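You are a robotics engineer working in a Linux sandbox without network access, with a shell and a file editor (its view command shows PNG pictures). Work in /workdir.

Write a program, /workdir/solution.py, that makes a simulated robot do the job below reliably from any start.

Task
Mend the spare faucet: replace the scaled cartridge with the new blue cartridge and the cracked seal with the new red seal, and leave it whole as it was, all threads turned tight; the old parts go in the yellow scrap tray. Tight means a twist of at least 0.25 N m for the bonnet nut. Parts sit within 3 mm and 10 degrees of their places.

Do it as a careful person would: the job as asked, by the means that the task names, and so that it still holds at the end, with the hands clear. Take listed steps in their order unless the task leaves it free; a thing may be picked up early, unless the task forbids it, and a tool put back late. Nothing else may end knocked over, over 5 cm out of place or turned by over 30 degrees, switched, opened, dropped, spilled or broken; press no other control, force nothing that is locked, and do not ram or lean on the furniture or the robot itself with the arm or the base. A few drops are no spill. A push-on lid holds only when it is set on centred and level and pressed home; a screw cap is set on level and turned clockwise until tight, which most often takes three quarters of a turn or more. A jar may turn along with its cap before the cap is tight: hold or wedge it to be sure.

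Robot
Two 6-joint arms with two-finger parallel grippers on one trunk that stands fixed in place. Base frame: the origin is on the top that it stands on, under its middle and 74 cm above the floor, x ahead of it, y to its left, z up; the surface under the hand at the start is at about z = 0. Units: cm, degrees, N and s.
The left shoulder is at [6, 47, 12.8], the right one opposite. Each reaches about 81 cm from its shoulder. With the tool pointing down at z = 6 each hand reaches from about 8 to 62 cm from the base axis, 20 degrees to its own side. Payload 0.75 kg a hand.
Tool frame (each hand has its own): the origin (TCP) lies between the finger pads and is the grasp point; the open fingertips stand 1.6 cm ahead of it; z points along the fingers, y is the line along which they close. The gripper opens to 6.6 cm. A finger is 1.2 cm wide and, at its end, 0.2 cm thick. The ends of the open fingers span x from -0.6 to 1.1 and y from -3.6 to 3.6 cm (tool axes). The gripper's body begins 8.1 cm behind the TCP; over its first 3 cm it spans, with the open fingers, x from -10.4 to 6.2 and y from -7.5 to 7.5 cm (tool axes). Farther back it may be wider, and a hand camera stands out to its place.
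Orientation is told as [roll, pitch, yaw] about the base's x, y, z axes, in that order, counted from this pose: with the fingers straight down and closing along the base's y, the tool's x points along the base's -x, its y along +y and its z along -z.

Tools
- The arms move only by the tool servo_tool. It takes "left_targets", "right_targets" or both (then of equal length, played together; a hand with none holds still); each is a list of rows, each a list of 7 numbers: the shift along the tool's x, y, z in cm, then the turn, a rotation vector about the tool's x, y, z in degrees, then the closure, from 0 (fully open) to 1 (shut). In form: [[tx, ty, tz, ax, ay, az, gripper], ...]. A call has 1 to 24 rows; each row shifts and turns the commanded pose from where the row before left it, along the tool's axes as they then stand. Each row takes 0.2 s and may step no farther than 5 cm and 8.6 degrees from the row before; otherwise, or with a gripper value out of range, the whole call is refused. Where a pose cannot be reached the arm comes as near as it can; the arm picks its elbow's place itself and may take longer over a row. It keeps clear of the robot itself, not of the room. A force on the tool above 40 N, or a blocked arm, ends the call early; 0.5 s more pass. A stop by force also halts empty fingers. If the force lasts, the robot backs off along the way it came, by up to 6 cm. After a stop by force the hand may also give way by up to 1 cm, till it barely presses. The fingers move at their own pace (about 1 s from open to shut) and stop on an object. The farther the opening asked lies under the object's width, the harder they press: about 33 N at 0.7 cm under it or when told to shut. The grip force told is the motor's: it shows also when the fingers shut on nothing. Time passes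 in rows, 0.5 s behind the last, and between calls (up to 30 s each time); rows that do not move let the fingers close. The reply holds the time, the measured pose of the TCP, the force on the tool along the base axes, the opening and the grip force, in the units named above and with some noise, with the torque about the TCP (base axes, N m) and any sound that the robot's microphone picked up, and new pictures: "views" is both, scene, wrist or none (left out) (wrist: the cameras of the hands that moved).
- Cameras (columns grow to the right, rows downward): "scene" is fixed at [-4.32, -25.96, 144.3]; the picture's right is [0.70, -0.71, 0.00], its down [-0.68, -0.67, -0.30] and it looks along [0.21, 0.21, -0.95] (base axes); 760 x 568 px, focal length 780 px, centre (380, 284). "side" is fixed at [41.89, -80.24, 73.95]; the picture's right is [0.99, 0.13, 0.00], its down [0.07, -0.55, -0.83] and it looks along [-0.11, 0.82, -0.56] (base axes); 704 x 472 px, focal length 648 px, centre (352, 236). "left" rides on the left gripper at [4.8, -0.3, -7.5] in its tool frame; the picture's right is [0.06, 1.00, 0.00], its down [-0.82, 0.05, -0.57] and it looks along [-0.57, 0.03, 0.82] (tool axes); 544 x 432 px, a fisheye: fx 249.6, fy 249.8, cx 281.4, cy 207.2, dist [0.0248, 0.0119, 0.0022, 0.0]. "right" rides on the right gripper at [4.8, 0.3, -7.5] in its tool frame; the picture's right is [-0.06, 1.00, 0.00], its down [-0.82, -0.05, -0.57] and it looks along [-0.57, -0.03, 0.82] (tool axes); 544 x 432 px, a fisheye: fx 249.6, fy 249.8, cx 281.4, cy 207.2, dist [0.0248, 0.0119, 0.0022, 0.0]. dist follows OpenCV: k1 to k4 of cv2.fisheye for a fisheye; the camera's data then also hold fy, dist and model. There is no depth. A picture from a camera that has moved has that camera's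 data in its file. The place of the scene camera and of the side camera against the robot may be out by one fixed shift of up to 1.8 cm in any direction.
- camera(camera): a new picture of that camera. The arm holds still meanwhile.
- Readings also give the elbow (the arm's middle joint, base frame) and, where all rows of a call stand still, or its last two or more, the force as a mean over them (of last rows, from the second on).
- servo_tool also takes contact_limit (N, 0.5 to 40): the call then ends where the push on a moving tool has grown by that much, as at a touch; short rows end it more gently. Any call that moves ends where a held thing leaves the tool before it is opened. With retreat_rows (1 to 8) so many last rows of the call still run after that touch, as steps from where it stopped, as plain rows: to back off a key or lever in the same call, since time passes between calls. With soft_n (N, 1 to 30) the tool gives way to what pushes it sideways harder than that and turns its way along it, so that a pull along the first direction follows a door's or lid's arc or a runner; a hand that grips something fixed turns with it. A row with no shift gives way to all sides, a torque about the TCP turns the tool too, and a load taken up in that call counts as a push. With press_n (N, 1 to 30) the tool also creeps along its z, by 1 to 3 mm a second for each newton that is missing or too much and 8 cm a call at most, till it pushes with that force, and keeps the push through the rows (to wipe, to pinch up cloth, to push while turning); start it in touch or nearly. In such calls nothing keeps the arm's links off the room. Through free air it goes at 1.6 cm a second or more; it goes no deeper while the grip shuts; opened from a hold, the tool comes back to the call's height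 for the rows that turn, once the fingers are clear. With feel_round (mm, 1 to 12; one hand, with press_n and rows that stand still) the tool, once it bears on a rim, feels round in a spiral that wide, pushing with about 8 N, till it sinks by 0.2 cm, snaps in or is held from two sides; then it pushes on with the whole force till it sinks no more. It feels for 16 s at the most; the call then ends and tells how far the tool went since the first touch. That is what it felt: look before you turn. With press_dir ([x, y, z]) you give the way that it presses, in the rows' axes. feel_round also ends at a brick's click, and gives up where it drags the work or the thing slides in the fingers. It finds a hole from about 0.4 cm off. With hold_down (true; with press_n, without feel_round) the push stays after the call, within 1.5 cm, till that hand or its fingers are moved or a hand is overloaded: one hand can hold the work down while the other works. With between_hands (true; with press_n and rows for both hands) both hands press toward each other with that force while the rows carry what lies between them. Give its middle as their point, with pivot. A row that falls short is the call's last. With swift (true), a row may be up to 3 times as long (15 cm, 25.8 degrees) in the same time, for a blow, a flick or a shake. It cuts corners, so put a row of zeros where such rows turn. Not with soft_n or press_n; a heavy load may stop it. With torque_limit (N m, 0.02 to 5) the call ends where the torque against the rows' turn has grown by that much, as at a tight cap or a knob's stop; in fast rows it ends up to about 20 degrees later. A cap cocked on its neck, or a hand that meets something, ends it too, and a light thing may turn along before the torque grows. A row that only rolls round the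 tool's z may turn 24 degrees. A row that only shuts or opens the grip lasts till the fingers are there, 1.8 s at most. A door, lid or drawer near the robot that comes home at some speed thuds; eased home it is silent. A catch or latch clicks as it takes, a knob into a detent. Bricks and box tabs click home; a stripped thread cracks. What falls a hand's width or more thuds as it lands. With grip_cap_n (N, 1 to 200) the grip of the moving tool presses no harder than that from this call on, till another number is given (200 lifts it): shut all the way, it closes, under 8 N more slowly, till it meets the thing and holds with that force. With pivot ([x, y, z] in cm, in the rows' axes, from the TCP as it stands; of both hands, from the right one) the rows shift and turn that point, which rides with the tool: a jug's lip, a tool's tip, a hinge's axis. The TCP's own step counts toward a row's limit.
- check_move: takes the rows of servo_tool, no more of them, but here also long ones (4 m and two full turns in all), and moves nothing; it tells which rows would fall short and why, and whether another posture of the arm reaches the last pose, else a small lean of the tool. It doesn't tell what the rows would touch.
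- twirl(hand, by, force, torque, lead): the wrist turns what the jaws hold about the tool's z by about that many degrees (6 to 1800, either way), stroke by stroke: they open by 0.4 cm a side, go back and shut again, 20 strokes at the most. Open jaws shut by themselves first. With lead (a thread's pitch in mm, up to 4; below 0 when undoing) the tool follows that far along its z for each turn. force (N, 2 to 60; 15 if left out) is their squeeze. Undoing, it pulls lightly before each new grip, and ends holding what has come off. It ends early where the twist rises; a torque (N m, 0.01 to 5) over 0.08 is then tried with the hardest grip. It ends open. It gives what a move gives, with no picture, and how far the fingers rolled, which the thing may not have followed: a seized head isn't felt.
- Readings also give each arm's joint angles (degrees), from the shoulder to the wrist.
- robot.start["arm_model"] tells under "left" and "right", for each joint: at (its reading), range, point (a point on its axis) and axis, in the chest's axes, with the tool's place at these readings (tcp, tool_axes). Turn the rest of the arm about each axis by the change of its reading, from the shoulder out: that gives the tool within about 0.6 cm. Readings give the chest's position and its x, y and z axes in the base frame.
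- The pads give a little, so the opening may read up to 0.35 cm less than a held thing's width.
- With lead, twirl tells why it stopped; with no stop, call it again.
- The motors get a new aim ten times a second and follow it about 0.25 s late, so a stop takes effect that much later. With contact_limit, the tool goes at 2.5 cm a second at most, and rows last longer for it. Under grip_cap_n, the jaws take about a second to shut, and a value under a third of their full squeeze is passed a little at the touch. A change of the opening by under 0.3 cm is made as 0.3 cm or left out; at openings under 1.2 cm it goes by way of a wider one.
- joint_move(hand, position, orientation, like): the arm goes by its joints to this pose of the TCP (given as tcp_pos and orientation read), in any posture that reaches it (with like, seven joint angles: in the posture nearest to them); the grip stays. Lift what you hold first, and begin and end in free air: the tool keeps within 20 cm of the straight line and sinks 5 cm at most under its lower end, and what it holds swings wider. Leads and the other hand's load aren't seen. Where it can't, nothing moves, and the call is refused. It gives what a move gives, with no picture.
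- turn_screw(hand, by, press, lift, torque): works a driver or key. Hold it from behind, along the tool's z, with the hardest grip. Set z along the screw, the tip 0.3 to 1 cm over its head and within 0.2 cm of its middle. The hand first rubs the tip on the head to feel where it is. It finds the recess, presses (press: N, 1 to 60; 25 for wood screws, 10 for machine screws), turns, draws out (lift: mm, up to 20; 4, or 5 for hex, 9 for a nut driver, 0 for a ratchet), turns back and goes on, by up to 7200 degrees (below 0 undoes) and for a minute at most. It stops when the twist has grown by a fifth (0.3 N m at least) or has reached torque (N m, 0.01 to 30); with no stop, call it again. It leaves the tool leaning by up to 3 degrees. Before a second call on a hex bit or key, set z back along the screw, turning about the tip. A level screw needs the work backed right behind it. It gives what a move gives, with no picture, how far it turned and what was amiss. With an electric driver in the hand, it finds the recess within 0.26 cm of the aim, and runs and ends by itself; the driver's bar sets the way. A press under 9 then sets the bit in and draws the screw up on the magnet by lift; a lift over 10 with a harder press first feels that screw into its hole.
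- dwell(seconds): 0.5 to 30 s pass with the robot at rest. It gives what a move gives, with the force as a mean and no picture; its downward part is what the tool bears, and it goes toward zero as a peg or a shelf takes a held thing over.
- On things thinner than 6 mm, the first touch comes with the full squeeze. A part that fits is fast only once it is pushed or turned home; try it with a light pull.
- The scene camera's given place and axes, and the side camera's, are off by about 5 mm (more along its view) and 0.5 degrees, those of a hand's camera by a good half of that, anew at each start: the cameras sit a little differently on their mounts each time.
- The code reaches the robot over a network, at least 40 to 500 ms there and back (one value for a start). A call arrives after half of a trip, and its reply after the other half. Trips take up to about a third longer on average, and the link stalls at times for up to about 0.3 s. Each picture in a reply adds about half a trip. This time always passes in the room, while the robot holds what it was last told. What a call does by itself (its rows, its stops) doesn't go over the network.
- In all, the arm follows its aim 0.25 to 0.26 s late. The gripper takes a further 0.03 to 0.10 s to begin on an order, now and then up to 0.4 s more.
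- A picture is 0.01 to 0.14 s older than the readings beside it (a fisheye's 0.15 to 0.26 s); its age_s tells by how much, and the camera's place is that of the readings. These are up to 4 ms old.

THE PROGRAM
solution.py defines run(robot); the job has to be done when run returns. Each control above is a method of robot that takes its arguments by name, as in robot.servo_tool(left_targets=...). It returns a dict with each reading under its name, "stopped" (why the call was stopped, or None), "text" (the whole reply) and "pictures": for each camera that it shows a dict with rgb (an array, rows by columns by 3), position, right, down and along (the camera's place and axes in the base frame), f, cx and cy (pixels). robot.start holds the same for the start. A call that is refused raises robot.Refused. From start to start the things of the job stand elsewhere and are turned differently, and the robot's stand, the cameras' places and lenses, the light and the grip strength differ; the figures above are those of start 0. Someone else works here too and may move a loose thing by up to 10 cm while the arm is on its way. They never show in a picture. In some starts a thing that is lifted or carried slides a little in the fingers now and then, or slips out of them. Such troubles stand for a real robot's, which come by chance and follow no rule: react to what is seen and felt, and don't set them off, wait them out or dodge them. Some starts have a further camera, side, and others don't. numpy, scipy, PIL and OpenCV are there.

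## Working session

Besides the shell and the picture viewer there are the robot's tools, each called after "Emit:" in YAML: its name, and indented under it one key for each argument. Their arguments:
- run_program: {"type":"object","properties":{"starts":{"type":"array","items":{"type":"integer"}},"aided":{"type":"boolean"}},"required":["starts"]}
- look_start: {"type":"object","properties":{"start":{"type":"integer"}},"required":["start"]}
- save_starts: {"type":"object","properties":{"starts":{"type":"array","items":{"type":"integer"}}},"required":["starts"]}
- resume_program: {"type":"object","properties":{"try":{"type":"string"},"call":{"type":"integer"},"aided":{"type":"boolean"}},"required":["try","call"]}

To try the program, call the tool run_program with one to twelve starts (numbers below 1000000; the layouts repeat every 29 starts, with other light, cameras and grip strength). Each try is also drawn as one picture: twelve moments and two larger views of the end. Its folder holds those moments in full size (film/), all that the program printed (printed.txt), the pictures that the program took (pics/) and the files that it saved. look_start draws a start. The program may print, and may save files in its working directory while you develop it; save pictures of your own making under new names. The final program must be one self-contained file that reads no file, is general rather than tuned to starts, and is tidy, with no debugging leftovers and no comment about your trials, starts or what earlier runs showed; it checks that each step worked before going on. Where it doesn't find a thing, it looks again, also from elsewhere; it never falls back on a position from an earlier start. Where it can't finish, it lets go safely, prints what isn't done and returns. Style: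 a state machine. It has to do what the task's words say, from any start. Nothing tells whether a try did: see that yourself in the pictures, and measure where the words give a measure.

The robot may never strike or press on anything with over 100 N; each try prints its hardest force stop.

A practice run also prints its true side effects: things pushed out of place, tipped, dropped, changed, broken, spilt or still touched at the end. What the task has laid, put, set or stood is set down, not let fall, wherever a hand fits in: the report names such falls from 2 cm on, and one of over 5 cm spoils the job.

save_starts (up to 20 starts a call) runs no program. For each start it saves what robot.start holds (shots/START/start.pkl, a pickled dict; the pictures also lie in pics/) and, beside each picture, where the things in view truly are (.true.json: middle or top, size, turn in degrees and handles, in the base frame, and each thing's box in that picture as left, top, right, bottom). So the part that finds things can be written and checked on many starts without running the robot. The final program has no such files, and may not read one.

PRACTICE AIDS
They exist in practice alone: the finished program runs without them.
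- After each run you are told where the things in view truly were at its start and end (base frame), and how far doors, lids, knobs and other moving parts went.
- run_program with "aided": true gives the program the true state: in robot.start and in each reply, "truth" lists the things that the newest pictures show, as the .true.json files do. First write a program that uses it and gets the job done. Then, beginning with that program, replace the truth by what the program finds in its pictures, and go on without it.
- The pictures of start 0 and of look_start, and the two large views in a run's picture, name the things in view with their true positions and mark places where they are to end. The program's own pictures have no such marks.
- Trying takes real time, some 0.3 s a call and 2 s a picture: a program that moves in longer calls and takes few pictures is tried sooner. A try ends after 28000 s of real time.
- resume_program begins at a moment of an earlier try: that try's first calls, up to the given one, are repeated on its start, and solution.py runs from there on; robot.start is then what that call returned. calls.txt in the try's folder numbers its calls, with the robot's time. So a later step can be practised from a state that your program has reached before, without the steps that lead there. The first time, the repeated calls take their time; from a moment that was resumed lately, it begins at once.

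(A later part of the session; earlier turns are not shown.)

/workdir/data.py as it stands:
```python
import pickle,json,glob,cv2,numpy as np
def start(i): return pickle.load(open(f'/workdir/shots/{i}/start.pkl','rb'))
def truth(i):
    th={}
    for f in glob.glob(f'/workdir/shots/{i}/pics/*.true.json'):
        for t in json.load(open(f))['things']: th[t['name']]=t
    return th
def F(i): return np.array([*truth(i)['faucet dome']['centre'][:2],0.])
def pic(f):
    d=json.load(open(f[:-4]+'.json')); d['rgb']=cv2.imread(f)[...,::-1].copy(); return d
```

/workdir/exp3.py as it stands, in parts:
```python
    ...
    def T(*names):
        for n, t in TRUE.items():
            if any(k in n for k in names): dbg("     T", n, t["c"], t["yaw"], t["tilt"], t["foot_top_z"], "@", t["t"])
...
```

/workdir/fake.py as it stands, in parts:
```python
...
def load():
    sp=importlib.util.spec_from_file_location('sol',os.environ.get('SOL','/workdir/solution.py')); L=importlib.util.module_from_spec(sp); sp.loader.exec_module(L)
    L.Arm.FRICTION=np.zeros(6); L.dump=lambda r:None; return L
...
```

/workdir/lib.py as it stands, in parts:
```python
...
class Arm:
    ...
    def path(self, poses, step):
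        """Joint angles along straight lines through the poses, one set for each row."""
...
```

View /workdir/start0/pics/000_scene.png

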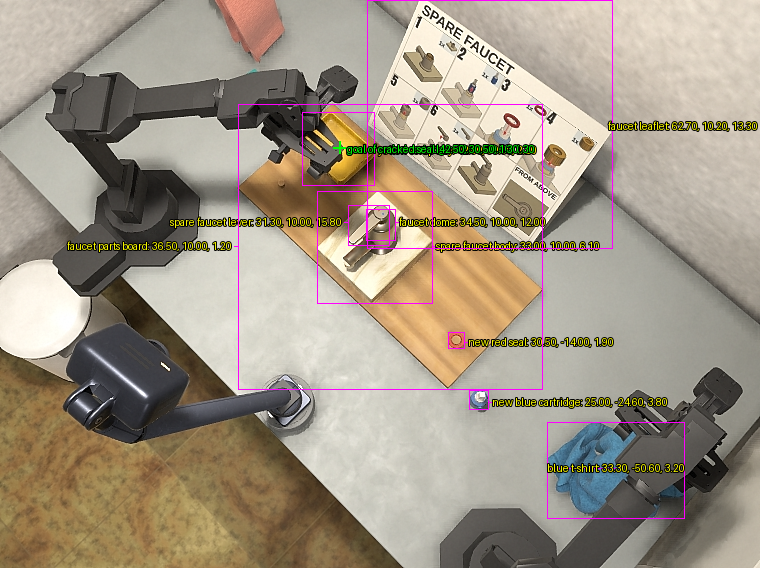

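View /workdir/start0/pics/000_side.png

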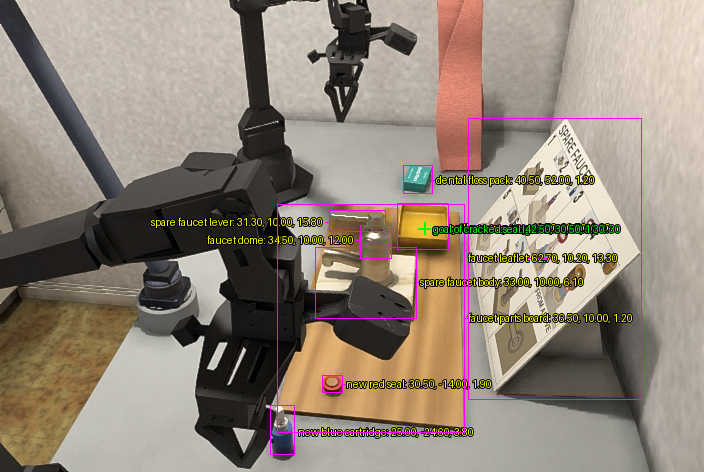

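```bash
cd /workdir; cat show.sh; grep -n "==" runs/007_start3/dbg.txt | cut -c1-200 | sed -n 1,140p
```

```text
#!/bin/bash
# show.sh run from to
awk -v a="$2" -v b="$3" 'index($0,a){on=1} on{print} on&&b!=""&&index($0,b){n++; if(n>0) exit}' runs/$1/dbg.txt | grep -a -v "^  look\|^  settle" | sed "s/ left / /; s/ right / R /; s/ z \[[^]]*\]//; s/ q \[.*//; s/spare faucet //; s/(the readings.*//; s/; the commanded pose.*//; s/  */ /g; s/ @ .*//" | cut -c1-${W:-170} | awk '/^ T /{printf " |%s", substr($0,3); next} {printf "\n%s",$0}'
9:== over lever t 5.0 #3 left [-1.36 -0.04 19.95] z [ 0.33  0.01 -0.94] w 6.59 0.1 F [-4.7, 9.4, -4.3] [-0.15, -0.2, -0.05] q [ 63.  23.  66. -16.  85.  65.]
14:== at lever t 9.0 #6 left [-0.02  0.01 16.18] z [ 0.34  0.01 -0.94] w 4.61 0.0 F [-3.7, 7.6, -2.9] [-0.11, -0.15, -0.05] q [ 61.  25.  70. -17.  78.  65.]
17:== lever pulled t 12.7 #8 left [-0.17 -0.22 18.55] z [ 0.33  0.   -0.94] w 2.48 30.2 F [1.2, -2.4, -5.8] [-0.13, -0.22, -0.06] q [ 62.  25.  66. -16.  83.  64.]
21:== lever down t 18.2 #10 left [-0.07 12.62  3.2 ] z [ 0.36 -0.01 -0.93] w 2.45 30.5 F [2.3, 0.5, 13.2] [0.08, 0.33, 0.06] q [ 53.  14. 114. -24.  43.  71.]
23:== lever parked t 21.1 #12 left [-2.63 12.84  6.65] z [ 0.33  0.02 -0.95] w 3.85 0.0 F [1.4, -1.0, -5.5] [-0.16, -0.14, -0.11] q [ 55.   9. 114. -20.  52.  69.]
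29:== over dome t 29.3 #17 left [-0.02  0.02 18.61] z [ 0.15 -0.21 -0.97] w 6.59 0.1 F [-7.3, 10.0, -3.9] [-0.21, -0.07, 0.02] q [54. 21. 71.  2. 76. -0.]
34:== at dome t 34.5 #21 left [ 0.08 -0.04 13.38] z [ 0.14 -0.21 -0.97] w 6.59 0.0 F [1.6, -2.1, 3.0] [0.1, 0.19, 0.02] q [54. 22. 78.  2. 67. -0.]
35:== dome gripped t 36.5 #22 left [-0.15 -0.18 13.37] z [ 0.14 -0.21 -0.97] w 5.18 29.5 F [2.6, -3.7, 7.0] [0.18, 0.29, -0.01] q [55. 22. 78.  2. 67. -0.]
38:== dome lifted t 39.7 #23 left [ 0.37  0.2  19.69] z [ 0.14 -0.21 -0.97] w 5.18 30.1 F [2.0, -2.7, -6.4] [-0.13, -0.2, -0.01] q [54. 21. 68.  2. 78. -0.]
42:== dome down t 46.1 #25 left [-1.95 32.93  3.51] z [ 0.23 -0.13 -0.96] w 5.18 29.5 F [0.3, -0.5, 4.0] [-0.01, 0.22, 0.07] q [ 15.  -7. 140.   9.  35. -20.]
44:== dome parked t 49.0 #27 left [-3.42 33.76  8.22] z [ 0.22 -0.12 -0.97] w 6.59 0.0 F [0.6, 0.1, -6.5] [-0.16, -0.19, 0.05] q [ 14. -17. 138.   7.  47. -17.]
49:== over nut t 55.7 #30 left [ 0.03  0.06 18.4 ] z [ 0.14 -0.2  -0.97] w 6.59 0.0 F [-5.3, 7.3, -3.9] [-0.06, -0.12, 0.05] q [54. 21. 71.  2. 76. -1.]
56:== at nut t 61.8 #35 left [-0.02  0.12 12.71] z [-0.    0.01 -1.  ] w 6.59 0.2 F [-0.1, -0.8, -4.9] [-0.23, -0.01, -0.02] q [54. 34. 60.  1. 90. -0.]
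58:== rolled back t 64.2 #36 left [-0.02  0.14 13.19] z [-0.    0.01 -1.  ] w 6.59 0.0 F [1.9, -1.2, -5.1] [-0.19, -0.05, 0.02] q [  55.   33.   60.    1.   90. -165.]
62:== nut turned t 71.4 #39 left [ 0.08  0.1  12.68] z [ 0. -0. -1.] w 5.58 0.1 F [-0.5, 0.6, -3.9] [-0.2, -0.09, 0.0] q [ 54.  33.  61.   2.  88. 165.]
64:== rolled back t 75.2 #40 left [ 0.16  0.11 12.87] z [ 0. -0. -1.] w 5.58 0.1 F [-4.4, 5.7, -4.1] [-0.16, -0.09, -0.01] q [  54.   33.   61.    2.   88. -165.]
66:== nut turned t 80.1 #41 left [ 0.09  0.03 12.95] z [ 0.01 -0.   -1.  ] w 5.58 0.0 F [-0.4, -0.6, -1.0] [0.0, 0.13, -0.04] q [ 54.  33.  61.   2.  88. 165.]
68:== rolled back t 84.0 #42 left [ 0.13  0.16 12.95] z [ 0.01 -0.   -1.  ] w 5.58 0.0 F [0.2, -0.2, -2.2] [0.01, 0.12, 0.03] q [  54.   33.   61.    2.   88. -165.]
70:== nut turned t 88.8 #43 left [ 0.1   0.1  13.03] z [ 0.01 -0.   -1.  ] w 5.62 0.2 F [1.2, -2.3, 0.2] [0.12, 0.08, 0.02] q [ 54.  33.  61.   2.  88. 165.]
72:== rolled back t 92.7 #44 left [ 0.18  0.16 13.13] z [ 0.01 -0.01 -1.  ] w 5.62 0.1 F [1.3, -1.4, 0.6] [0.05, 0.12, 0.05] q [  54.   33.   61.    2.   88. -165.]
76:== nut turned t 99.6 #47 left [-0.01 -0.04 13.12] z [ 0.01 -0.01 -1.  ] w 5.62 0.1 F [-0.7, 1.2, -1.1] [-0.03, -0.02, -0.01] q [ 55.  33.  61.   2.  87. 165.]
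78:== rolled back t 103.4 #48 left [ 0.09 -0.04 13.24] z [ 0.01 -0.01 -1.  ] w 5.62 0.0 F [-0.2, -1.0, 0.8] [0.13, -0.01, 0.04] q [  54.   33.   61.    2.   87. -164.]
80:== nut turned t 108.3 #49 left [-0.   -0.1  13.32] z [ 0.01 -0.02 -1.  ] w 5.62 0.1 F [-4.0, 5.3, -1.2] [-0.14, 0.01, 0.02] q [ 55.  32.  61.   2.  87. 165.]
82:== rolled back t 112.1 #50 left [ 0.14 -0.06 13.32] z [ 0.01 -0.02 -1.  ] w 5.62 0.1 F [4.5, -7.0, 3.7] [0.25, 0.03, 0.02] q [  54.   32.   61.    2.   87. -165.]
84:== nut turned t 117.0 #51 left [-0.04 -0.14 13.29] z [ 0.01 -0.02 -1.  ] w 5.62 0.0 F [-1.3, 2.9, -1.4] [-0.14, -0.01, 0.0] q [ 55.  32.  61.   2.  87. 165.]
86:== rolled back t 120.8 #52 left [ 0.09 -0.12 13.41] z [ 0.01 -0.02 -1.  ] w 5.62 0.0 F [5.1, -6.4, 3.3] [0.25, 0.03, 0.03] q [  55.   32.   61.    2.   87. -164.]
92:== regrip nut t 128.5 #57 left [ 0.3  -0.2  13.39] z [ 0.16 -0.23 -0.96] w 5.62 0.1 F [8.1, -9.8, 0.5] [0.12, 0.2, 0.02] q [54. 22. 80.  2. 64. -0.]
93:== nut gripped t 130.2 #58 left [ 0.02 -0.36 13.42] z [ 0.16 -0.23 -0.96] w 4.36 29.5 F [2.9, -5.2, 0.2] [0.05, -0.1, 0.0] q [55. 21. 80.  2. 64. -0.]
95:== nut tugged t 132.3 #59 left [ 0.22  0.02 14.16] z [ 0.15 -0.22 -0.96] w 4.36 29.6 F [-6.2, 8.3, -2.3] [-0.23, -0.07, 0.08] q [54. 21. 78.  2. 67. -1.]
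99:== nut lifted t 135.3 #60 left [ 0.17 -0.01 19.6 ] z [ 0.15 -0.21 -0.97] w 4.36 30.0 F [-0.1, 0.1, -4.8] [-0.23, -0.06, -0.05] q [54. 21. 69.  2. 77.  0.]
105:== nut down t 141.0 #62 left [-7.46 18.56  3.37] z [ 0.13 -0.22 -0.97] w 4.32 28.8 F [-4.5, 3.9, 16.9] [0.31, 0.1, 0.09] q [ 44.  -2. 135.   9.  35. -21.]
107:== nut parked t 144.8 #64 left [-8.36 19.6   7.49] z [ 0.13 -0.21 -0.97] w 5.62 0.1 F [2.0, -1.7, -6.2] [-0.2, -0.1, 0.02] q [ 44. -10. 133.   7.  45. -19.]
113:== over seal t 152.6 #69 left [ 0.09 -0.28 17.77] z [ 0.14 -0.21 -0.97] w 3.82 0.1 F [7.2, -10.0, 3.3] [0.23, 0.04, -0.01] q [54. 22. 71.  2. 75. -0.]
120:== at seal t 156.5 #72 left [ 0.09 -0.11 13.71] z [ 0.14 -0.21 -0.97] w 3.82 0.2 F [-6.6, 8.1, -2.5] [-0.08, -0.19, -0.03] q [54. 22. 78.  2. 67. -0.]
122:== seal gripped t 158.7 #74 left [-0.07 -0.16 13.63] z [ 0.14 -0.21 -0.97] w 2.95 8.2 F [-1.4, 1.0, 1.0] [0.21, 0.02, -0.01] q [54. 22. 78.  2. 67. -1.]
126:== seal lifted t 162.1 #76 left [ 0.35  0.07 18.85] z [ 0.14 -0.21 -0.97] w 2.95 8.3 F [0.8, -2.4, -5.4] [-0.25, -0.06, -0.02] q [54. 21. 69.  2. 77. -0.]
131:== cracked down t 167.3 #78 left [ 8.03 17.56  6.72] z [ 0.22 -0.13 -0.97] w 2.95 8.5 F [0.5, -0.7, 3.4] [0.0, 0.24, 0.09] q [ 33.  15. 104.   0.  49.   5.]
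133:== cracked parked t 170.7 #80 left [ 6.81 18.18 11.04] z [ 0.21 -0.13 -0.97] w 3.85 0.0 F [1.6, -0.7, -6.1] [-0.02, -0.21, 0.01] q [ 33.   9. 103.   1.  56.   5.]
136:== view t 176.7 #83 left [-0.01 -0.15 16.08] z [ 0.   -0.42 -0.91] w 3.53 0.0 F [-7.5, 7.7, -2.8] [-0.05, -0.25, 0.09] q [ 49.  19.  81.  19.  65. -46.]
138:== view t 180.8 #84 left [ 0.25 -0.24 14.07] z [ 0.34  0.01 -0.94] w 3.53 0.0 F [-5.5, 10.2, -2.0] [-0.24, -0.04, -0.08] q [ 61.  26.  73. -17.  75.  66.]
145:== at blue cart t 195.6 #91 right [  5.07 -12.14   8.09] z [ 0.44  0.24 -0.87] w 4.0 0.0 F [1.0, 1.5, -5.8] [0.29, -0.09, 0.09] q [ 54.  23.  93. -23.  43.  35.]
147:== blue cart gripped t 197.0 #92 right [  5.16 -12.16   8.19] z [ 0.44  0.24 -0.86] w 0.79 30.0 F [0.7, 1.5, 0.5] [0.3, -0.03, 0.06] q [ 54.  23.  93. -23.  43.  36.]
149:== blue cart lifted t 200.3 #94 right [  5.03 -11.94  20.43] z [ 0.44  0.24 -0.87] w 0.79 29.6 F [0.6, 1.5, -5.4] [0.17, -0.22, 0.07] q [ 55.  17.  77. -17.  63.  26.]
154:== blue cart aligned t 205.8 #96 right [-0.38  0.09 21.03] z [ 0.01  0.51 -0.86] w 0.79 30.2 F [1.2, 1.5, 2.4] [-0.32, 0.06, 0.05] q [ 56.  35.  48.  14.  77. -39.]
160:== blue cart aligned t 209.2 #100 right [-0.13  0.1  19.14] z [ 0.01  0.51 -0.86] w 0.79 29.8 F [-4.6, -5.8, -3.3] [0.08, -0.08, -0.03] q [ 56.  35.  52.  14.  73. -39.]
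163:== blue cart lowered t 212.7 #102 right [-0.    0.06 15.78] z [ 0.    0.5  -0.86] w 0.79 30.0 F [-0.7, -1.0, 7.0] [-0.37, 0.05, 0.05] q [ 56.  35.  57.  16.  68. -41.]
167:== blue cart pressed 8 t 215.1 #103 right [-0.01  0.17 15.76] z [-0.    0.51 -0.86] w 0.79 29.8 F [2.4, 3.2, 10.6] [-0.29, 0.06, 0.03] q [ 56.  35.  58.  16.  67. -42.]
171:== blue cart pressed 20 t 217.1 #104 right [-0.03  0.22 15.72] z [ 0.01  0.53 -0.85] w 0.79 30.0 F [-0.8, -2.5, 21.1] [-0.35, 0.2, 0.04] q [ 56.  34.  60.  17.  65. -43.]
182:== at red seal t 231.0 #113 right [ -3.94 -23.91   3.17] z [ 0.16  0.44 -0.88] w 4.39 0.0 F [5.9, 4.1, -2.1] [-0.05, 0.11, 0.09] q [ 42.   6. 129.  31.  28. -60.]
184:== red seal gripped t 233.2 #114 right [ -3.89 -23.98   3.18] z [ 0.16  0.44 -0.88] w 2.99 8.5 F [3.0, 1.3, 0.9] [0.07, -0.08, -0.11] q [ 42.   6. 129.  31.  28. -60.]
186:== red seal lifted t 236.7 #116 right [ -4.05 -23.98  18.36] z [ 0.16  0.44 -0.88] w 2.99 8.7 F [2.8, 1.8, -4.4] [0.19, -0.08, -0.02] q [ 42.  -9. 114.  13.  56. -38.]
189:== red seal aligned t 239.7 #117 right [-0.15  0.33 18.04] z [ 0.16  0.43 -0.89] w 2.99 8.8 F [-7.8, -12.8, -4.0] [0.28, -0.09, 0.04] q [ 60.  34.  53.   2.  70. -14.]
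195:== red seal aligned t 243.2 #121 right [ 0.16 -0.02 17.96] z [ 0.16  0.44 -0.89] w 2.99 9.0 F [1.9, 2.9, -4.5] [0.22, -0.2, -0.03] q [ 59.  34.  55.   3.  70. -15.]
201:== red seal aligned t 245.8 #124 right [-0.08  0.15 17.51] z [ 0.16  0.44 -0.88] w 2.99 9.3 F [10.4, 17.3, 2.8] [-0.23, 0.19, 0.02] q [ 59.  34.  56.   3.  69. -14.]
204:== red seal lowered t 249.7 #126 right [-0.06  0.28 14.5 ] z [ 0.17  0.45 -0.88] w 2.99 8.9 F [0.6, 0.2, 5.4] [-0.06, -0.13, 0.0] q [ 60.  33.  62.   3.  61. -16.]
208:== red seal pressed 8 t 252.1 #127 right [-0.07  0.23 13.68] z [ 0.17  0.45 -0.87] w 2.99 8.8 F [3.6, 3.1, 8.8] [-0.26, 0.13, 0.04] q [ 59.  33.  64.   4.  59. -16.]
216:== over red seal t 260.1 #132 right [ 0.17  0.06 14.67] z [ 0.16  0.44 -0.88] w 2.27 0.1 F [2.1, 5.3, -4.1] [0.14, -0.22, 0.02] q [ 59.  34.  61.   4.  63. -16.]
218:== red seal pressed 20 t 261.9 #133 right [ 0.18  0.07 14.63] z [ 0.18  0.48 -0.86] w 2.3 0.3 F [1.6, 2.8, 12.2] [-0.26, 0.12, -0.03] q [ 59.  32.  65.   4.  58. -16.]
229:== at nut t 274.6 #140 left [-7.29 19.15  3.31] z [ 0.13 -0.21 -0.97] w 5.65 0.1 F [-3.7, 4.5, -1.6] [-0.18, -0.15, 0.06] q [ 43.  -2. 135.   9.  36. -22.]
231:== nut gripped t 276.4 #141 left [-7.3  19.04  3.35] z [ 0.13 -0.22 -0.97] w 4.36 29.9 F [-2.4, 1.7, 1.6] [0.15, 0.16, -0.07] q [ 43.  -2. 135.   9.  36. -22.]
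233:== nut lifted t 279.9 #143 left [-7.39 19.09 19.44] z [ 0.14 -0.22 -0.97] w 4.36 29.6 F [-0.4, -0.7, -5.9] [-0.14, -0.22, -0.02] q [ 43. -17. 115.   6.  69. -17.]
236:== nut aligned t 282.7 #144 left [-0.05  0.11 19.36] z [ 0.15 -0.2  -0.97] w 4.36 29.9 F [-7.0, 9.8, -4.2] [-0.23, -0.07, 0.01] q [55. 21. 69.  1. 78. -0.]
242:== nut aligned t 285.0 #147 left [-0.03 -0.06 18.79] z [ 0.14 -0.21 -0.97] w 4.36 29.3 F [-2.3, 3.2, -0.4] [-0.02, -0.12, -0.02] q [55. 21. 70.  1. 77.  0.]
245:== nut lowered t 289.2 #149 left [-0.09 -0.11 13.41] z [ 0.14 -0.2  -0.97] w 4.36 29.4 F [1.2, -2.3, 8.4] [0.2, 0.02, -0.02] q [55. 23. 78.  2. 68. -0.]
249:== nut pressed 5 t 291.5 #150 left [-0.1  -0.1  13.41] z [ 0.14 -0.2  -0.97] w 4.36 29.3 F [1.1, -1.8, 7.2] [0.31, 0.03, 0.07] q [55. 22. 78.  2. 67. -0.]
256:== at nut t 297.7 #154 left [ 0.16 -0.01 13.17] z [-0.    0.01 -1.  ] w 5.65 0.0 F [-4.2, 5.7, -0.8] [0.02, 0.12, -0.01] q [55. 34. 59.  1. 90. -0.]
259:== rolled back t 300.2 #155 left [ 0.18  0.03 13.35] z [-0.    0.01 -1.  ] w 5.65 0.0 F [-5.2, 8.4, -1.1] [-0.08, 0.07, -0.02] q [ 55.  34.  58.   1.  91. 165.]
264:== nut turned t 308.1 #159 left [-0.06 -0.02 12.54] z [-0.01  0.01 -1.  ] w 4.28 26.5 F [-0.3, 1.0, 8.3] [0.39, -0.11, 0.05] q [  55.   34.   60.    2.   89. -165.]
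266:== rolled back t 313.6 #161 left [-0.08 -0.04 12.01] z [-0.02  0.01 -1.  ] w 5.62 0.0 F [-2.5, 2.6, 1.2] [0.04, -0.06, 0.0] q [ 55.  34.  61.   2.  88. 164.]
269:== nut turned t 319.4 #163 left [-0.03 -0.01 11.71] z [-0.01  0.   -1.  ] w 4.28 29.3 F [3.8, -5.6, 14.5] [0.55, -0.16, 0.18] q [  55.   34.   62.    2.   87. -163.]
271:== rolled back t 325.4 #165 left [-0.06 -0.17 10.82] z [-0.01  0.01 -1.  ] w 5.58 0.0 F [2.5, -2.9, 1.0] [-0.17, -0.09, -0.03] q [ 55.  34.  63.   2.  86. 164.]
275:== nut turned t 328.5 #167 left [ 0.04 -0.65 10.88] z [ 0.   -0.01 -1.  ] w 4.9 28.9 F [0.5, -0.7, -7.1] [-0.11, -0.12, -0.37] q [ 55.  34.  63.   2.  85. 160.]
277:== rolled back t 331.0 #169 left [-0.   -0.19 10.84] z [-0.01  0.   -1.  ] w 5.58 0.0 F [1.9, -3.2, 1.3] [0.06, 0.12, -0.02] q [ 55.  34.  63.   2.  86. 165.]
282:== nut turned t 337.9 #172 left [-0.27  0.42 12.64] z [ 0.  0. -1.] w 4.28 30.0 F [4.1, -8.4, -0.1] [0.38, -0.23, 0.05] q [  55.   32.   63.    1.   87. -165.]
284:== rolled back t 343.4 #174 left [-0.15  0.63 12.77] z [-0.    0.01 -1.  ] w 5.58 0.0 F [-1.1, 2.3, -3.5] [-0.27, -0.06, 0.03] q [ 54.  32.  63.   1.  87. 165.]
287:== nut turned t 349.4 #176 left [-0.34  0.44 12.71] z [ 0.    0.01 -1.  ] w 4.28 29.6 F [1.5, -3.7, 0.3] [0.04, 0.1, 0.05] q [  55.   32.   63.    1.   87. -164.]
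289:== rolled back t 354.5 #178 left [-0.13  0.52 12.8 ] z [ 0.  0. -1.] w 5.58 0.0 F [5.7, -8.5, -0.6] [-0.03, -0.07, -0.03] q [ 54.  32.  63.   1.  87. 164.]
293:== nut turned t 360.0 #180 left [ 0.44  1.04 12.78] z [ 0.  0. -1.] w 4.25 28.8 F [3.1, 4.0, 1.3] [-0.43, -0.19, -0.39] q [ 54.  32.  64.   1.  87. -88.]
298:== more t 362.2 #183 left [ 0.5   1.02 12.73] z [ 0.01  0.   -1.  ] w 4.18 27.8 F [5.6, -4.4, 4.4] [0.15, -0.03, 0.23] q [ 54.  32.  64.   1.  87. -89.]
302:== more t 364.9 #185 left [ 0.75  1.03 12.7 ] z [ 0.01 -0.   -1.  ] w 4.0 28.5 F [-3.6, 9.9, -0.2] [-0.31, -0.26, 0.15] q [ 53.  32.  64.   1.  87. -96.]
306:== more t 367.0 #187 left [ 0.93  1.04 12.69] z [ 0.01 -0.   -1.  ] w 3.89 25.8 F [1.3, 2.8, 0.0] [0.16, 0.08, 0.3] q [  53.   32.   63.    1.   87. -101.]
310:== more t 369.7 #189 left [ 1.19  1.   12.7 ] z [ 0.02 -0.01 -1.  ] w 3.74 27.7 F [4.3, 1.1, -0.3] [0.09, -0.04, 0.19] q [  53.   32.   63.    1.   86. -108.]
314:== more t 372.4 #191 left [ 1.81  1.   12.83] z [ 0.03 -0.02 -1.  ] w 3.06 24.6 F [16.3, -13.0, 1.9] [-0.02, 0.14, 0.12] q [  53.   32.   63.    1.   85. -114.]
318:== more t 375.1 #193 left [ 2.01  1.18 12.89] z [ 0.03 -0.02 -1.  ] w 2.34 29.7 F [14.3, -8.6, 1.0] [-0.07, -0.16, 0.03] q [  52.   32.   63.    1.   85. -121.]
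331:== at dome t 389.4 #200 left [-1.71 32.95  3.44] z [ 0.22 -0.13 -0.97] w 6.59 0.0 F [-4.9, 1.4, -1.0] [0.04, -0.23, -0.01] q [ 15.  -7. 141.   9.  35. -20.]
333:== dome gripped t 391.3 #201 left [-1.71 32.9   3.47] z [ 0.22 -0.13 -0.97] w 5.18 29.7 F [-1.9, 1.8, 0.3] [0.04, 0.17, -0.01] q [ 15.  -7. 140.   8.  35. -19.]
335:== dome lifted t 395.1 #203 left [-1.73 33.07 20.42] z [ 0.23 -0.13 -0.96] w 5.18 29.9 F [1.1, -1.6, -4.4] [-0.06, -0.17, 0.04] q [ 15. -23. 119.   5.  71. -15.]
338:== dome aligned t 398.5 #204 left [-0.58  0.8  20.2 ] z [ 0.15 -0.2  -0.97] w 5.18 29.6 F [-7.3, 9.7, -4.8] [-0.16, -0.14, 0.01] q [55. 19. 71.  1. 78. -1.]
344:== dome aligned t 402.0 #208 left [-0.5   0.94 19.84] z [ 0.15 -0.22 -0.97] w 5.18 29.7 F [8.7, -12.4, 2.9] [0.2, 0.08, 0.0] q [54. 18. 73.  2. 76. -0.]
347:== dome lowered t 407.0 #210 left [-0.51  0.96 13.47] z [ 0.15 -0.22 -0.96] w 5.18 29.9 F [1.1, -2.4, 7.2] [0.28, 0.13, -0.07] q [54. 19. 83.  2. 64. -1.]
351:== dome pressed 8 t 409.4 #211 left [-0.52  0.91 13.46] z [ 0.15 -0.23 -0.96] w 5.18 30.0 F [1.6, -2.7, 11.0] [0.3, 0.11, -0.05] q [54. 19. 83.  2. 64. -1.]
355:== dome pressed 16 t 411.4 #212 left [-0.5   0.87 13.39] z [ 0.16 -0.24 -0.96] w 5.18 30.0 F [-0.6, 0.8, 17.6] [0.23, 0.09, -0.03] q [54. 19. 84.  2. 62. -1.]
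359:== dome pressed 26 t 413.4 #213 left [-0.4   0.67 12.56] z [ 0.18 -0.26 -0.95] w 5.18 29.5 F [-1.2, 1.0, 20.4] [0.23, 0.04, -0.03] q [54. 19. 86.  2. 59. -1.]
369:== at lever t 426.8 #220 left [-1.6  12.32  2.86] z [ 0.52 -0.05 -0.85] w 4.03 0.7 F [-17.1, 9.1, 23.7] [0.39, 0.19, -0.04] q [ 58.  12. 122. -44.  37.  91.]
372:== lever gripped t 427.8 #221 left [-1.47 12.59  2.86] z [ 0.52 -0.04 -0.85] w 3.64 0.1 F [0.9, -0.4, -1.6] [-0.18, -0.15, -0.2] q [ 58.  12. 122. -45.  37.  91.]
376:== lever aligned t 432.3 #223 left [-0.47  1.19 18.34] z [ 0.33  0.01 -0.94] w 2.63 30.1 F [-3.4, 6.7, -1.7] [-0.07, 0.05, -0.01] q [ 61.  22.  70. -16.  82.  64.]
381:== lever aligned t 433.6 #225 left [-0.35  0.98 17.96] z [ 0.34  0.   -0.94] w 2.63 30.0 F [1.3, -2.5, 2.6] [0.12, 0.12, 0.03] q [ 61.  22.  71. -16.  80.  64.]
386:== lever aligned t 435.2 #227 left [-0.28  1.13 17.99] z [ 0.34  0.01 -0.94] w 2.63 30.0 F [-0.4, 1.2, -0.1] [-0.03, 0.07, -0.02] q [ 61.  22.  71. -16.  80.  65.]
389:== lever lowered t 437.6 #229 left [-0.32  0.9  16.47] z [ 0.35 -0.   -0.94] w 2.63 30.1 F [7.2, -12.6, 2.7] [0.15, 0.13, 0.07] q [ 61.  22.  74. -17.  77.  66.]
393:== lever pressed 8 t 440.0 #230 left [-0.32  0.91 16.44] z [ 0.36 -0.02 -0.93] w 2.63 30.0 F [3.4, -7.4, 9.1] [0.21, 0.21, 0.02] q [ 61.  21.  75. -17.  75.  67.]
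397:== lever pressed 16 t 442.1 #231 left [-0.28  0.91 16.38] z [ 0.37 -0.04 -0.93] w 2.63 29.8 F [0.5, -3.1, 17.3] [0.17, 0.25, 0.04] q [ 61.  20.  77. -17.  73.  67.]
402:== lever pressed 26 t 444.1 #232 left [-0.24  0.86 16.15] z [ 0.38 -0.06 -0.92] w 2.56 30.3 F [-2.0, 1.2, 28.1] [0.14, 0.24, -0.02] q [ 61.  20.  79. -18.  71.  68.]
```

```bash
cd /workdir; cat fake.py logs.py; cat runs/007_start3/printed.txt | tail -30; python3 -c "
import json;d=json.load(open('shots/3/pics/000_scene.true.json')) if __import__('os').path.exists('shots/3/pics/000_scene.true.json') else None;print(d)"; ls shots | head -40; ls shots/3 shots/3/pics
```

```text
"""Kinematic stand-in for dry runs: catches crashes, unreachable poses and bad rows."""
import numpy as np, os, sys, json, importlib.util
from scipy.spatial.transform import Rotation as Rot
import data
class Refused(Exception): pass
class Fake:
    Refused=Refused
    def __init__(s,i,L):
        s.L=L; s.start=data.start(i); s.start['truth']=list(data.truth(i).values())+[dict(name='bonnet nut',centre=[0,0,0],size=0,yaw=0,tilt=0,foot_top_z=[10.3,13.0])]+[dict(name=n,centre=list(data.F(i)+[0,0,12.3]),yaw=0,tilt=0,foot_top_z=[8.5,16]) for n in ('cracked seal','scaled cartridge')]
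        s.kin={h:L.Kinematics(s.start,h) for h in ('left','right')}; s.q={h:s.kin[h].home.copy() for h in s.kin}
        s.c={h:L.read_pose(s.start,h) for h in s.kin}; s.w={h:6.6 for h in s.kin}; s.t=0; s.n=0; s.pics=0
    def rep(s,views=None):
        r=dict(s.start); r['t']=round(s.t,1); r['text']=''; r['stopped']=None; s.n+=1
        for h in s.kin:
            p,R,_=s.kin[h].forward(s.q[h]); r[h+'_tcp_pos']=list(p); r[h+'_orientation']=list(Rot.from_matrix(R@np.diag([-1,1,-1])).as_euler('xyz',degrees=True))
            r[h+'_joint angles']=list(np.degrees(np.insert(s.q[h],2,0))); r[h+'_width']=s.w[h]
        r['pictures']={h:dict(p,rgb=np.full_like(p['rgb'],100)) for h,p in s.start['pictures'].items()} if views else {}
        s.pics+=bool(views); return r
    def servo_tool(s,left_targets=None,right_targets=None,views=None,**k):
        for h,rows in (('left',left_targets),('right',right_targets)):
            if rows is None: continue
            assert 1<=len(rows)<=24; json.dumps([rows,k]); p,R=s.c[h]
            for r in rows:
                assert np.linalg.norm(r[:3])<=5 and np.linalg.norm(r[3:6])<=(24 if r[3]==r[4]==0 else 8.6) and 0<=r[6]<=1,r
                p=p+R@np.array(r[:3]); R=R@s.L.rot(np.radians(r[3:6])); s.q[h],m=s.kin[h].inverse(p,R,s.q[h]); s.w[h]=6.6*(1-r[6])
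                lim=s.kin[h].limits
                if m>0.3 or (s.q[h]<lim[:,0]).any() or (s.q[h]>lim[:,1]).any(): print('!!! short',h,round(m,2),p.round(1),np.degrees(s.q[h]).round())
            s.c[h]=p,R
        s.t+=0.2*len(left_targets or right_targets)+0.6; return s.rep(views)
    def camera(s,camera): s.t+=0.2; return s.rep(True)
    def twirl(s,**k): s.t+=15; return s.rep()
def load():
    sp=importlib.util.spec_from_file_location('sol',os.environ.get('SOL','/workdir/solution.py')); L=importlib.util.module_from_spec(sp); sp.loader.exec_module(L)
    L.Arm.FRICTION=np.zeros(6); L.dump=lambda r:None; return L
if __name__=='__main__':
    for i in sys.argv[1:]:
        L=load(); f=Fake(int(i),L); L.run(f); print('@@',i,'t',f.t,'calls',f.n,'pics',f.pics)
import pickle,numpy as np,cv2,glob,os
np.set_printoptions(precision=2,suppress=True,linewidth=200)
def looks(run):
    """list of dicts for each look; tag = the note that follows, prev = the note before"""
    st,LOG=pickle.load(open(f'/workdir/runs/{run}/log.pkl','rb'))
    F=np.array([*[t for t in st['truth'] if t['name']=='faucet dome'][0]['centre'][:2],0.]) if st.get('truth') else None
    out=[];prev='';TR={}
    for e in LOG:
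        if e[0]=='note':
            for d in out:
                if d['tag'] is None: d['tag']=e[1]
            prev=e[1]
        if e[0]=='look':
            r=e[3]; now={t['name']:dict(t,c=np.array(t['centre'])-F) for t in r.get('truth') or [] if 'centre' in t}; TR=dict(TR,**now)
            out.append(dict(run=run,side=e[1],pic=e[2],reply=r,p=e[4],R=e[5],pose=e[6],eye=e[7],q=e[8],tag=None,prev=prev,truth=TR,now=now,w=r[e[1]+'_width'],F=F,start=st,t=r['t']))
    return out
def draw(view,pts,box=None,scale=3,colours=None,text=''):
    uv=[view.project(p) for p in pts]
    if box is None:
        a=np.vstack(uv); c=(a.min(0)+a.max(0))/2; h=max(np.ptp(a,axis=0).max()/2+12,30); box=(c[0]-h,c[1]-h,2*h); scale=scale/(2*h)
    M=np.array([[scale,0,-box[0]*scale],[0,scale,-box[1]*scale]]); n=int(round(box[2]*scale))
    im=cv2.warpAffine(np.clip(view.rgb[...,::-1],0,255).astype(np.uint8),M,(n,n),flags=cv2.INTER_CUBIC)
    for k,u in enumerate(uv):
        for x,y in (u-box[:2])*scale: cv2.circle(im,(int(x*16),int(y*16)),14,(colours or [(0,255,0),(255,0,255),(255,255,0),(0,0,255)])[k%4],-1,cv2.LINE_AA,4)
    cv2.putText(im,text,(2,12),0,0.42,(0,255,255),1); return im
{'time_s': 0.0, 'things': [{'name': 'new blue cartridge', 'centre': [39.5, -7.1, 4.7], 'size': [3.0, 3.3, 7.5], 'yaw': -151.0, 'tilt': 0, 'foot_top_z': [0.9, 8.4], 'box': [309, 241, 332, 267]}, {'name': 'new red seal', 'centre': [30.5, -19.0, 1.9], 'size': [2.9, 2.9, 0.4], 'yaw': 90.0, 'tilt': 0, 'foot_top_z': [1.7, 2.1], 'box': [344, 152, 365, 172]}, {'name': 'faucet dome', 'centre': [34.5, 5.0, 12.0], 'size': [5.2, 5.2, 4.2], 'yaw': -90.0, 'tilt': 0, 'foot_top_z': [9.9, 14.1], 'box': [359, 293, 401, 337]}, {'name': 'spare faucet lever', 'centre': [31.3, 5.0, 15.8], 'size': [3.0, 9.3, 2.4], 'yaw': -90.0, 'tilt':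 0, 'foot_top_z': [14.6, 17.0], 'box': [368, 285, 442, 324]}, {'name': 'yellow scrap tray inside', 'top': [42.5, 25.5, 1.3], 'size': [12.0, 9.0], 'yaw': 90.0}, {'name': 'spare faucet body', 'centre': [33.0, 5.0, 6.1], 'size': [15.0, 17.0, 10.4], 'yaw': -90.0, 'tilt': 0, 'foot_top_z': [0.9, 11.3], 'box': [316, 252, 454, 390]}, {'name': 'yellow scrap tray', 'centre': [42.5, 25.5, 2.2], 'size': [13.0, 10.0, 2.5], 'yaw': -90.0, 'tilt': 0, 'foot_top_z': [0.9, 3.4], 'box': [322, 439, 420, 545]}, {'name': 'faucet parts board', 'centre': [36.5, 5.0, 1.2], 'size': [58.0, 27.0, 2.3], 'yaw': -90.0, 'tilt': 0, 'foot_top_z': [0.0, 2.3], 'box': [220, 126, 525, 563]}, {'name': 'dental floss pack', 'centre': [40.5, 47.0, 1.2], 'size': [8.5, 5.2, 2.4], 'yaw': -98.0, 'tilt': 0, 'foot_top_z': [0.0, 2.4]}, {'name': 'faucet leaflet', 'centre': [63.5, 3.2, 13.3], 'size': [42.0, 19.3, 26.5], 'yaw': -88.0, 'tilt': 0, 'foot_top_z': [0.0, 26.5], 'box': [8, 202, 294, 568]}]}
0
1
10
11
12
13
14
15
16
17
18
19
2
20
21
22
23
24
25
26
27
28
3
4
5
6
7
8
9
shots/3:
pics
start.pkl

shots/3/pics:
000_left.json
000_left.png
000_left.true.json
000_right.json
000_right.png
000_right.true.json
000_scene.json
000_scene.png
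000_scene.true.json
000_side.json
000_side.png
000_side.true.json
```

```bash
cd /workdir; grep -ah "TEXT" runs/*/dbg.txt | sed 's/#[0-9]*//' | sed 's/[0-9.]\+/N/g' | cut -c1-330 | sort | uniq -c | sort -rn | head -30; grep -l check_move runs/*/calls.txt; cat data.py; python3 - <<'E'
import pickle
st,LOG=pickle.load(open('/workdir/runs/007_start3/log.pkl','rb'))
print(st.keys())
print(set(e[0] for e in LOG))
for e in LOG:
    if e[0]=='call':
        print(e[-1]['text'] if isinstance(e[-1],dict) else [type(x) for x in e]); break
E
```

```text
    212    TEXT ['stops so far: N, the hardest at N N']
     28    TEXT ['stopped in row N (left hand): the force on the tool passed its limit at N N (the readings are from after the stop); the commanded pose is now the measured one']
     21    TEXT ['heard: pop']
     14    TEXT ['stops so far: N, the hardest at N N', 'stopped in row N (left hand): the force on the tool passed its limit at N N (the readings are from after the stop); the commanded pose is now the measured one']
      5    TEXT ['left hand out of reach, approached as far as the arm can: row N (row N: the arm would meet the other arm; short by N cm and N degrees)']
      4    TEXT ['stops so far: N, the hardest at N N', 'stopped in row N (left hand): the held thing left the tool; the commanded pose is now the measured one']
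      4    TEXT ['stopped in row N (left hand): the torque grew by the amount asked; the commanded pose is now the measured one']
      4    TEXT ["stopped in row N (right hand): the force on the tool changed by as much as was asked; the commanded pose now lies on the row's line, as far along as the tool got"]
      4    TEXT ["left hand out of reach, approached as far as the arm can: row N (row N: the arm would meet the robot's body; short by N cm and N degrees)"]
      3    TEXT ["stopped in row N (left hand): the force on the tool changed by as much as was asked; the commanded pose now lies on the row's line, as far along as the tool got"]
      2    TEXT ['the right tool went since the first touch: [N, N, -N]', 'stopped in row N (right hand): it sank and bears again, or is held from two sides; the commanded pose is now the measured one']
      2    TEXT ['stops so far: N, the hardest at N N', 'stopped in row N (left hand): the arm was blocked (hand on something outside); the commanded pose is now the measured one']
      2    TEXT ['heard: snap']
      1    TEXT ['the right tool went since the first touch: [-N, N, -N]', 'stopped in row N (right hand): it sank and bears again, or is held from two sides; the commanded pose is now the measured one']
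      1    TEXT ['the left tool went since the first touch: [N, N, -N]']
      1    TEXT ['the left tool went since the first touch: [N, N, -N]', 'stopped in row N (left hand): it sank and bears again, or is held from two sides; the commanded pose is now the measured one']
      1    TEXT ['the left tool went since the first touch: [N, -N, -N]']
      1    TEXT ['stopped in row N (left hand): the held thing left the tool; the commanded pose is now the measured one']
      1    TEXT ['left hand out of reach, approached as far as the arm can: row N (row N: the arm would meet the other arm; short by N cm and N degrees)', 'heard: pop']
      1    TEXT ['heard: pop', 'stops so far: N, the hardest at N N']
      1    TEXT ["left hand out of reach, approached as far as the arm can: row N (row N: the arm would meet the robot's body; short by N cm and N degrees)", 'stops so far: N, the hardest at N N']
import pickle,json,glob,cv2,numpy as np
def start(i): return pickle.load(open(f'/workdir/shots/{i}/start.pkl','rb'))
def truth(i):
    th={}
    for f in glob.glob(f'/workdir/shots/{i}/pics/*.true.json'):
        for t in json.load(open(f))['things']: th[t['name']]=t
    return th
def F(i): return np.array([*truth(i)['faucet dome']['centre'][:2],0.])
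def pic(f):
    d=json.load(open(f[:-4]+'.json')); d['rgb']=cv2.imread(f)[...,::-1].copy(); return d
dict_keys(['stopped', 'text', 't', 'left_tcp_pos', 'left_orientation', 'left_wrist_force', 'left_ft_torque', 'left_width', 'left_grip_force', 'left_joint angles', 'left_elbow', 'right_tcp_pos', 'right_orientation', 'right_wrist_force', 'right_ft_torque', 'right_width', 'right_grip_force', 'right_joint angles', 'right_elbow', 'chest position', 'chest axes', 'truth', 'pictures', 'arm_model'])
{'aim', 'servo_tool', 'note', 'look'}
```

```bash
cd /workdir; cat t5.py t6.py; python3 - <<'E'
import data,numpy as np
np.set_printoptions(precision=1,suppress=True)
for i in range(29):
    st=data.start(i); T=data.truth(i); F=data.F(i)
    c=[t for n,t in T.items() if 'blue cart' in n]
    others=[(n,np.round(np.array(t['centre'])-F,0).tolist()) for n,t in T.items() if 'centre' in t and not any(k in n for k in ('faucet','cart','seal','tray'))]
    print(i,F[:2],'L',np.array(st['left_tcp_pos']),'R',np.array(st['right_tcp_pos']),'cart',(np.array(c[0]['centre'])-F,c[0]['yaw']+90,c[0]['tilt']) if c else None,[(n[:8],p) for n,p in others])
E
```

```text
import lib as L,data,numpy as np,time,sys,mont,logs,io
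from lib import *
class R: pass
for i in [int(a) for a in sys.argv[1:]] or range(29):
    r=R(); r.start=data.start(i); L.TRUE.clear(); T=data.truth(i); learn(dict(truth=list(T.values()))); F=data.F(i); L.DBG[:]=[io.StringIO()]; t0=time.time()
    frame,q=find_board(View(r.start['pictures']['scene'])); b=Bench(); out=[i,'%.2f'%q,(frame.p-F)[:2].round(1),'%.1f'%frame.yaw]
    V=[Arm(r,s,frame,b).look(r.start['pictures'][s]) for s in('left','right')]
    p,q=find_tray(V[0]); out+=['tray %.2f'%q,(p.p[:2]-[8,20.5]).round(1),'%.0f'%p.yaw]
    for s in('scene','side')[:1+i%2]: v=View(r.start['pictures'][s]); V.append(v.posed(frame.inverse()@v.pose))
    for p,k in((b.seal,'red seal'),(b.cartridge,'blue cart')):
        L.DBG[:]=[io.StringIO()]; c=[t for n,t in L.TRUE.items() if k in n][0]['c']; sp=b.tinted_spots(V,p); out+=['|',['%.0f'%level_length(x-c) for x in sp[:2]],L.DBG[0].getvalue().split('[')[1][:9]]
    print(*out)
import lib as L,logs,numpy as np,t4,mont
from lib import *
ims=[]
for run in t4.RUNS+['006_start20','006_start22','006_start15','006_start1','006_start5']:
    n=0
    for d in logs.looks(run):
        t=d['now'].get('new blue cartridge')
        if not t or t['tilt']>2 or 8<t['foot_top_z'][0]<9: continue
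        P=t4.part(d,'new blue cartridge'); dist=np.linalg.norm(d['p']-P.p-UP*3)
        if dist>24 or n>3: continue
        v=t4.view_of(d); cover=Solid(bulk=BODY.bulk); P,sh=fit_solid(v,BARREL,P,doubt_of([.4,.4,.2],[.5,.5,2]),cover)
        if sh<.4: continue
        n+=1; out=[]
        for k in range(4):
            Q=P@upright(yaw=90*k); c=cover+Solid(bulk=BARREL.bulk).moved(P); pts,_=seen_edges(v,LUG,Q,c)
            out.append('%.2f/%d'%(scan_solid(v,LUG,Q,doubt_of([.02]*3,[.1,.1,1.5]),c,200)[1],len(pts)))
        e=P.local(v.pose.p); print(run[4:],'d%.0f az%.0f el%.0f'%(dist,bearing(e),np.degrees(np.arctan2(e[2]-2.5,level_length(e)))),*out)
        if len(ims)<12 and n%2: v.rgb=255*(v.rgb/255)**.7; u=v.project(P.p+UP*2.8); h=750/dist; ims.append(logs.draw(v,[P.place(vec([1.81,0,3.04]))],(u[0]-h,u[1]-h,2*h),110/h,text='%.0f'%bearing(e)))
mont.mont(ims,6,'pics/m.png')
0 [34.5 10. ] L [28.1 21.5 31.1] R [ 30.1 -47.   32.5] cart (array([ -9.5, -34.6,   3.8]), 228.0, 0) [('blue t-s', [-1.0, -61.0, 3.0]), ('dental f', [6.0, 42.0, 1.0])]
1 [29.5  0. ] L [27.1  9.8 31.1] R [27.3 -9.5 31. ] cart (array([  8. , -10.9,   4.7]), 118.0, 0) [('dental f', [6.0, 42.0, 1.0])]
2 [34.5 -5. ] L [28.   7.2 31. ] R [ 25.9 -12.9  31.1] cart (array([  2.2, -15.5,   4.7]), -19.0, 0) [('dental f', [6.0, 42.0, 1.0])]
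3 [34.5  5. ] L [29.9 18.9 31.1] R [27.7 -8.4 31. ] cart (array([  5. , -12.1,   4.7]), -61.0, 0) [('dental f', [6.0, 42.0, 1.0])]
4 [34.5  5. ] L [25.8 13.1 31.1] R [28.1 -6.9 31. ] cart (array([-16.9, -23. ,   1.4]), 174.0, 90) []
5 [34.5  0. ] L [25.8 13.  31.1] R [27.4 -9.2 31. ] cart (array([  7.2, -16.8,   4.7]), 35.0, 0) [('dental f', [6.0, 42.0, 1.0])]
6 [29.5 10. ] L [36.4 40.3 31.2] R [ 30.1 -46.9  32.5] cart (array([ -7.7, -14.6,   4.7]), 10.0, 0) [('blue t-s', [-1.0, -61.0, 3.0]), ('dental f', [6.0, 42.0, 1.0])]
7 [34.5  5. ] L [29.7 19.1 31.1] R [27.2 -9.6 31.1] cart (array([ -5.1, -13.2,   4.7]), -54.0, 0) [('dental f', [6.0, 42.0, 1.0])]
8 [29.5  0. ] L [25.7 13.2 31.1] R [ 27.  -10.1  31. ] cart (array([-17.8, -18.7,   1.6]), 0.0, 90) [('dental f', [6.0, 42.0, 1.0])]
9 [29.5  0. ] L [26.8 10.7 31. ] R [ 26.4 -11.6  31.1] cart (array([ -9.2, -13.7,   4.7]), 185.0, 0) [('dental f', [6.0, 42.0, 1.0])]
10 [29.5  0. ] L [26.4 11.6 31. ] R [ 25.4 -13.6  33.4] cart (array([  0.3, -16.7,   4.7]), 189.0, 0) [('dental f', [6.0, 42.0, 1.0])]
11 [29.5  0. ] L [26.6 11.1 31.1] R [27.2 -9.7 31. ] cart (array([  4.6, -15.8,   4.7]), 172.0, 0) [('dental f', [6.0, 42.0, 1.0])]
12 [29.5 10. ] L [30.6 28.4 31.1] R [ 30.  -47.   32.5] cart (array([-10. , -33.6,   3.8]), 115.0, 0) [('blue t-s', [-1.0, -61.0, 3.0]), ('dental f', [6.0, 42.0, 1.0])]
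13 [34.5 -5. ] L [27.8  7.9 31. ] R [ 29.2 -19.9  31.1] cart (array([-19.8, -18.7,   3.8]), 248.0, 0) [('dental f', [6.0, 42.0, 1.0])]
14 [34.5  5. ] L [28.7 20.7 31.2] R [27.6 -8.7 31. ] cart (array([ -9.1, -14.3,   4.7]), 61.0, 0) [('dental f', [6.0, 42.0, 1.0])]
15 [34.5 10. ] L [27.1 22.8 31.1] R [ 30.1 -46.9  32.5] cart (array([ -3.7, -11.7,   4.7]), 156.0, 0) [('blue t-s', [-1.0, -61.0, 3.0]), ('dental f', [6.0, 42.0, 1.0])]
16 [29.5  0. ] L [26.8 10.9 31.1] R [ 26.  -12.4  31.1] cart (array([-13.6, -17.3,   3.8]), 72.0, 0) [('dental f', [6.0, 42.0, 1.0])]
17 [29.5  0. ] L [27.5  8.8 31. ] R [ 26.4 -11.7  31.1] cart (array([  0.5, -25.1,   4.7]), 185.0, 0) []
18 [34.5  0. ] L [25.7 13.2 31. ] R [27.1 -9.8 31. ] cart (array([-17. , -23.2,   1.6]), -1.0, 90) [('dental f', [6.0, 42.0, 1.0])]
19 [29.5  0. ] L [26.6 11.2 31. ] R [27.7 -8.1 31. ] cart (array([  5.6, -12.1,   4.7]), 213.0, 0) [('dental f', [6.0, 42.0, 1.0])]
20 [29.5  0. ] L [26.1 12.4 33.1] R [ 26.2 -12.2  31. ] cart (array([ -1.6, -12.2,   4.7]), 64.0, 0) [('dental f', [6.0, 42.0, 1.0])]
21 [34.5 -5. ] L [30.1 47.  33.7] R [ 29.3 -19.7  34.3] cart (array([  2.3, -36.1,   3.8]), 166.0, 0) [('dental f', [6.0, 42.0, 1.0])]
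22 [29.5  0. ] L [27.1 10.1 31. ] R [ 26.4 -11.7  31.1] cart (array([ -7.1, -11.3,   4.7]), 240.0, 0) [('dental f', [6.0, 42.0, 1.0])]
23 [ 34.5 -10. ] L [30.1 47.1 32.5] R [ 31.3 -27.8  31.1] cart (array([-11.2, -17.9,   4.7]), -26.0, 0) [('dental f', [6.0, 42.0, 1.0])]
24 [29.5  0. ] L [27.4  9.  31. ] R [ 26.6 -11.2  31.1] cart (array([  3.3, -17.9,   4.7]), 226.0, 0) []
25 [34.5  5. ] L [29.2 20.  31.1] R [28.1 -6.9 31. ] cart (array([  4.7, -22.6,   4.7]), 20.0, 0) [('dental f', [6.0, 42.0, 1.0])]
26 [29.5  0. ] L [25.9 12.8 31.1] R [ 26.3 -11.8  31.1] cart (array([-21. , -22.9,   3.8]), 28.0, 0) [('dental f', [6.0, 42.0, 1.0])]
27 [29.5  0. ] L [27.3  9.3 31. ] R [ 26.1 -12.3  31.1] cart (array([  6.6, -13. ,   4.7]), 260.0, 0) [('dental f', [6.0, 42.0, 1.0])]
28 [29.5  0. ] L [27.6  8.7 31. ] R [ 26.3 -12.   31. ] cart (array([  5.3, -25.5,   4.7]), 173.0, 0) []
```

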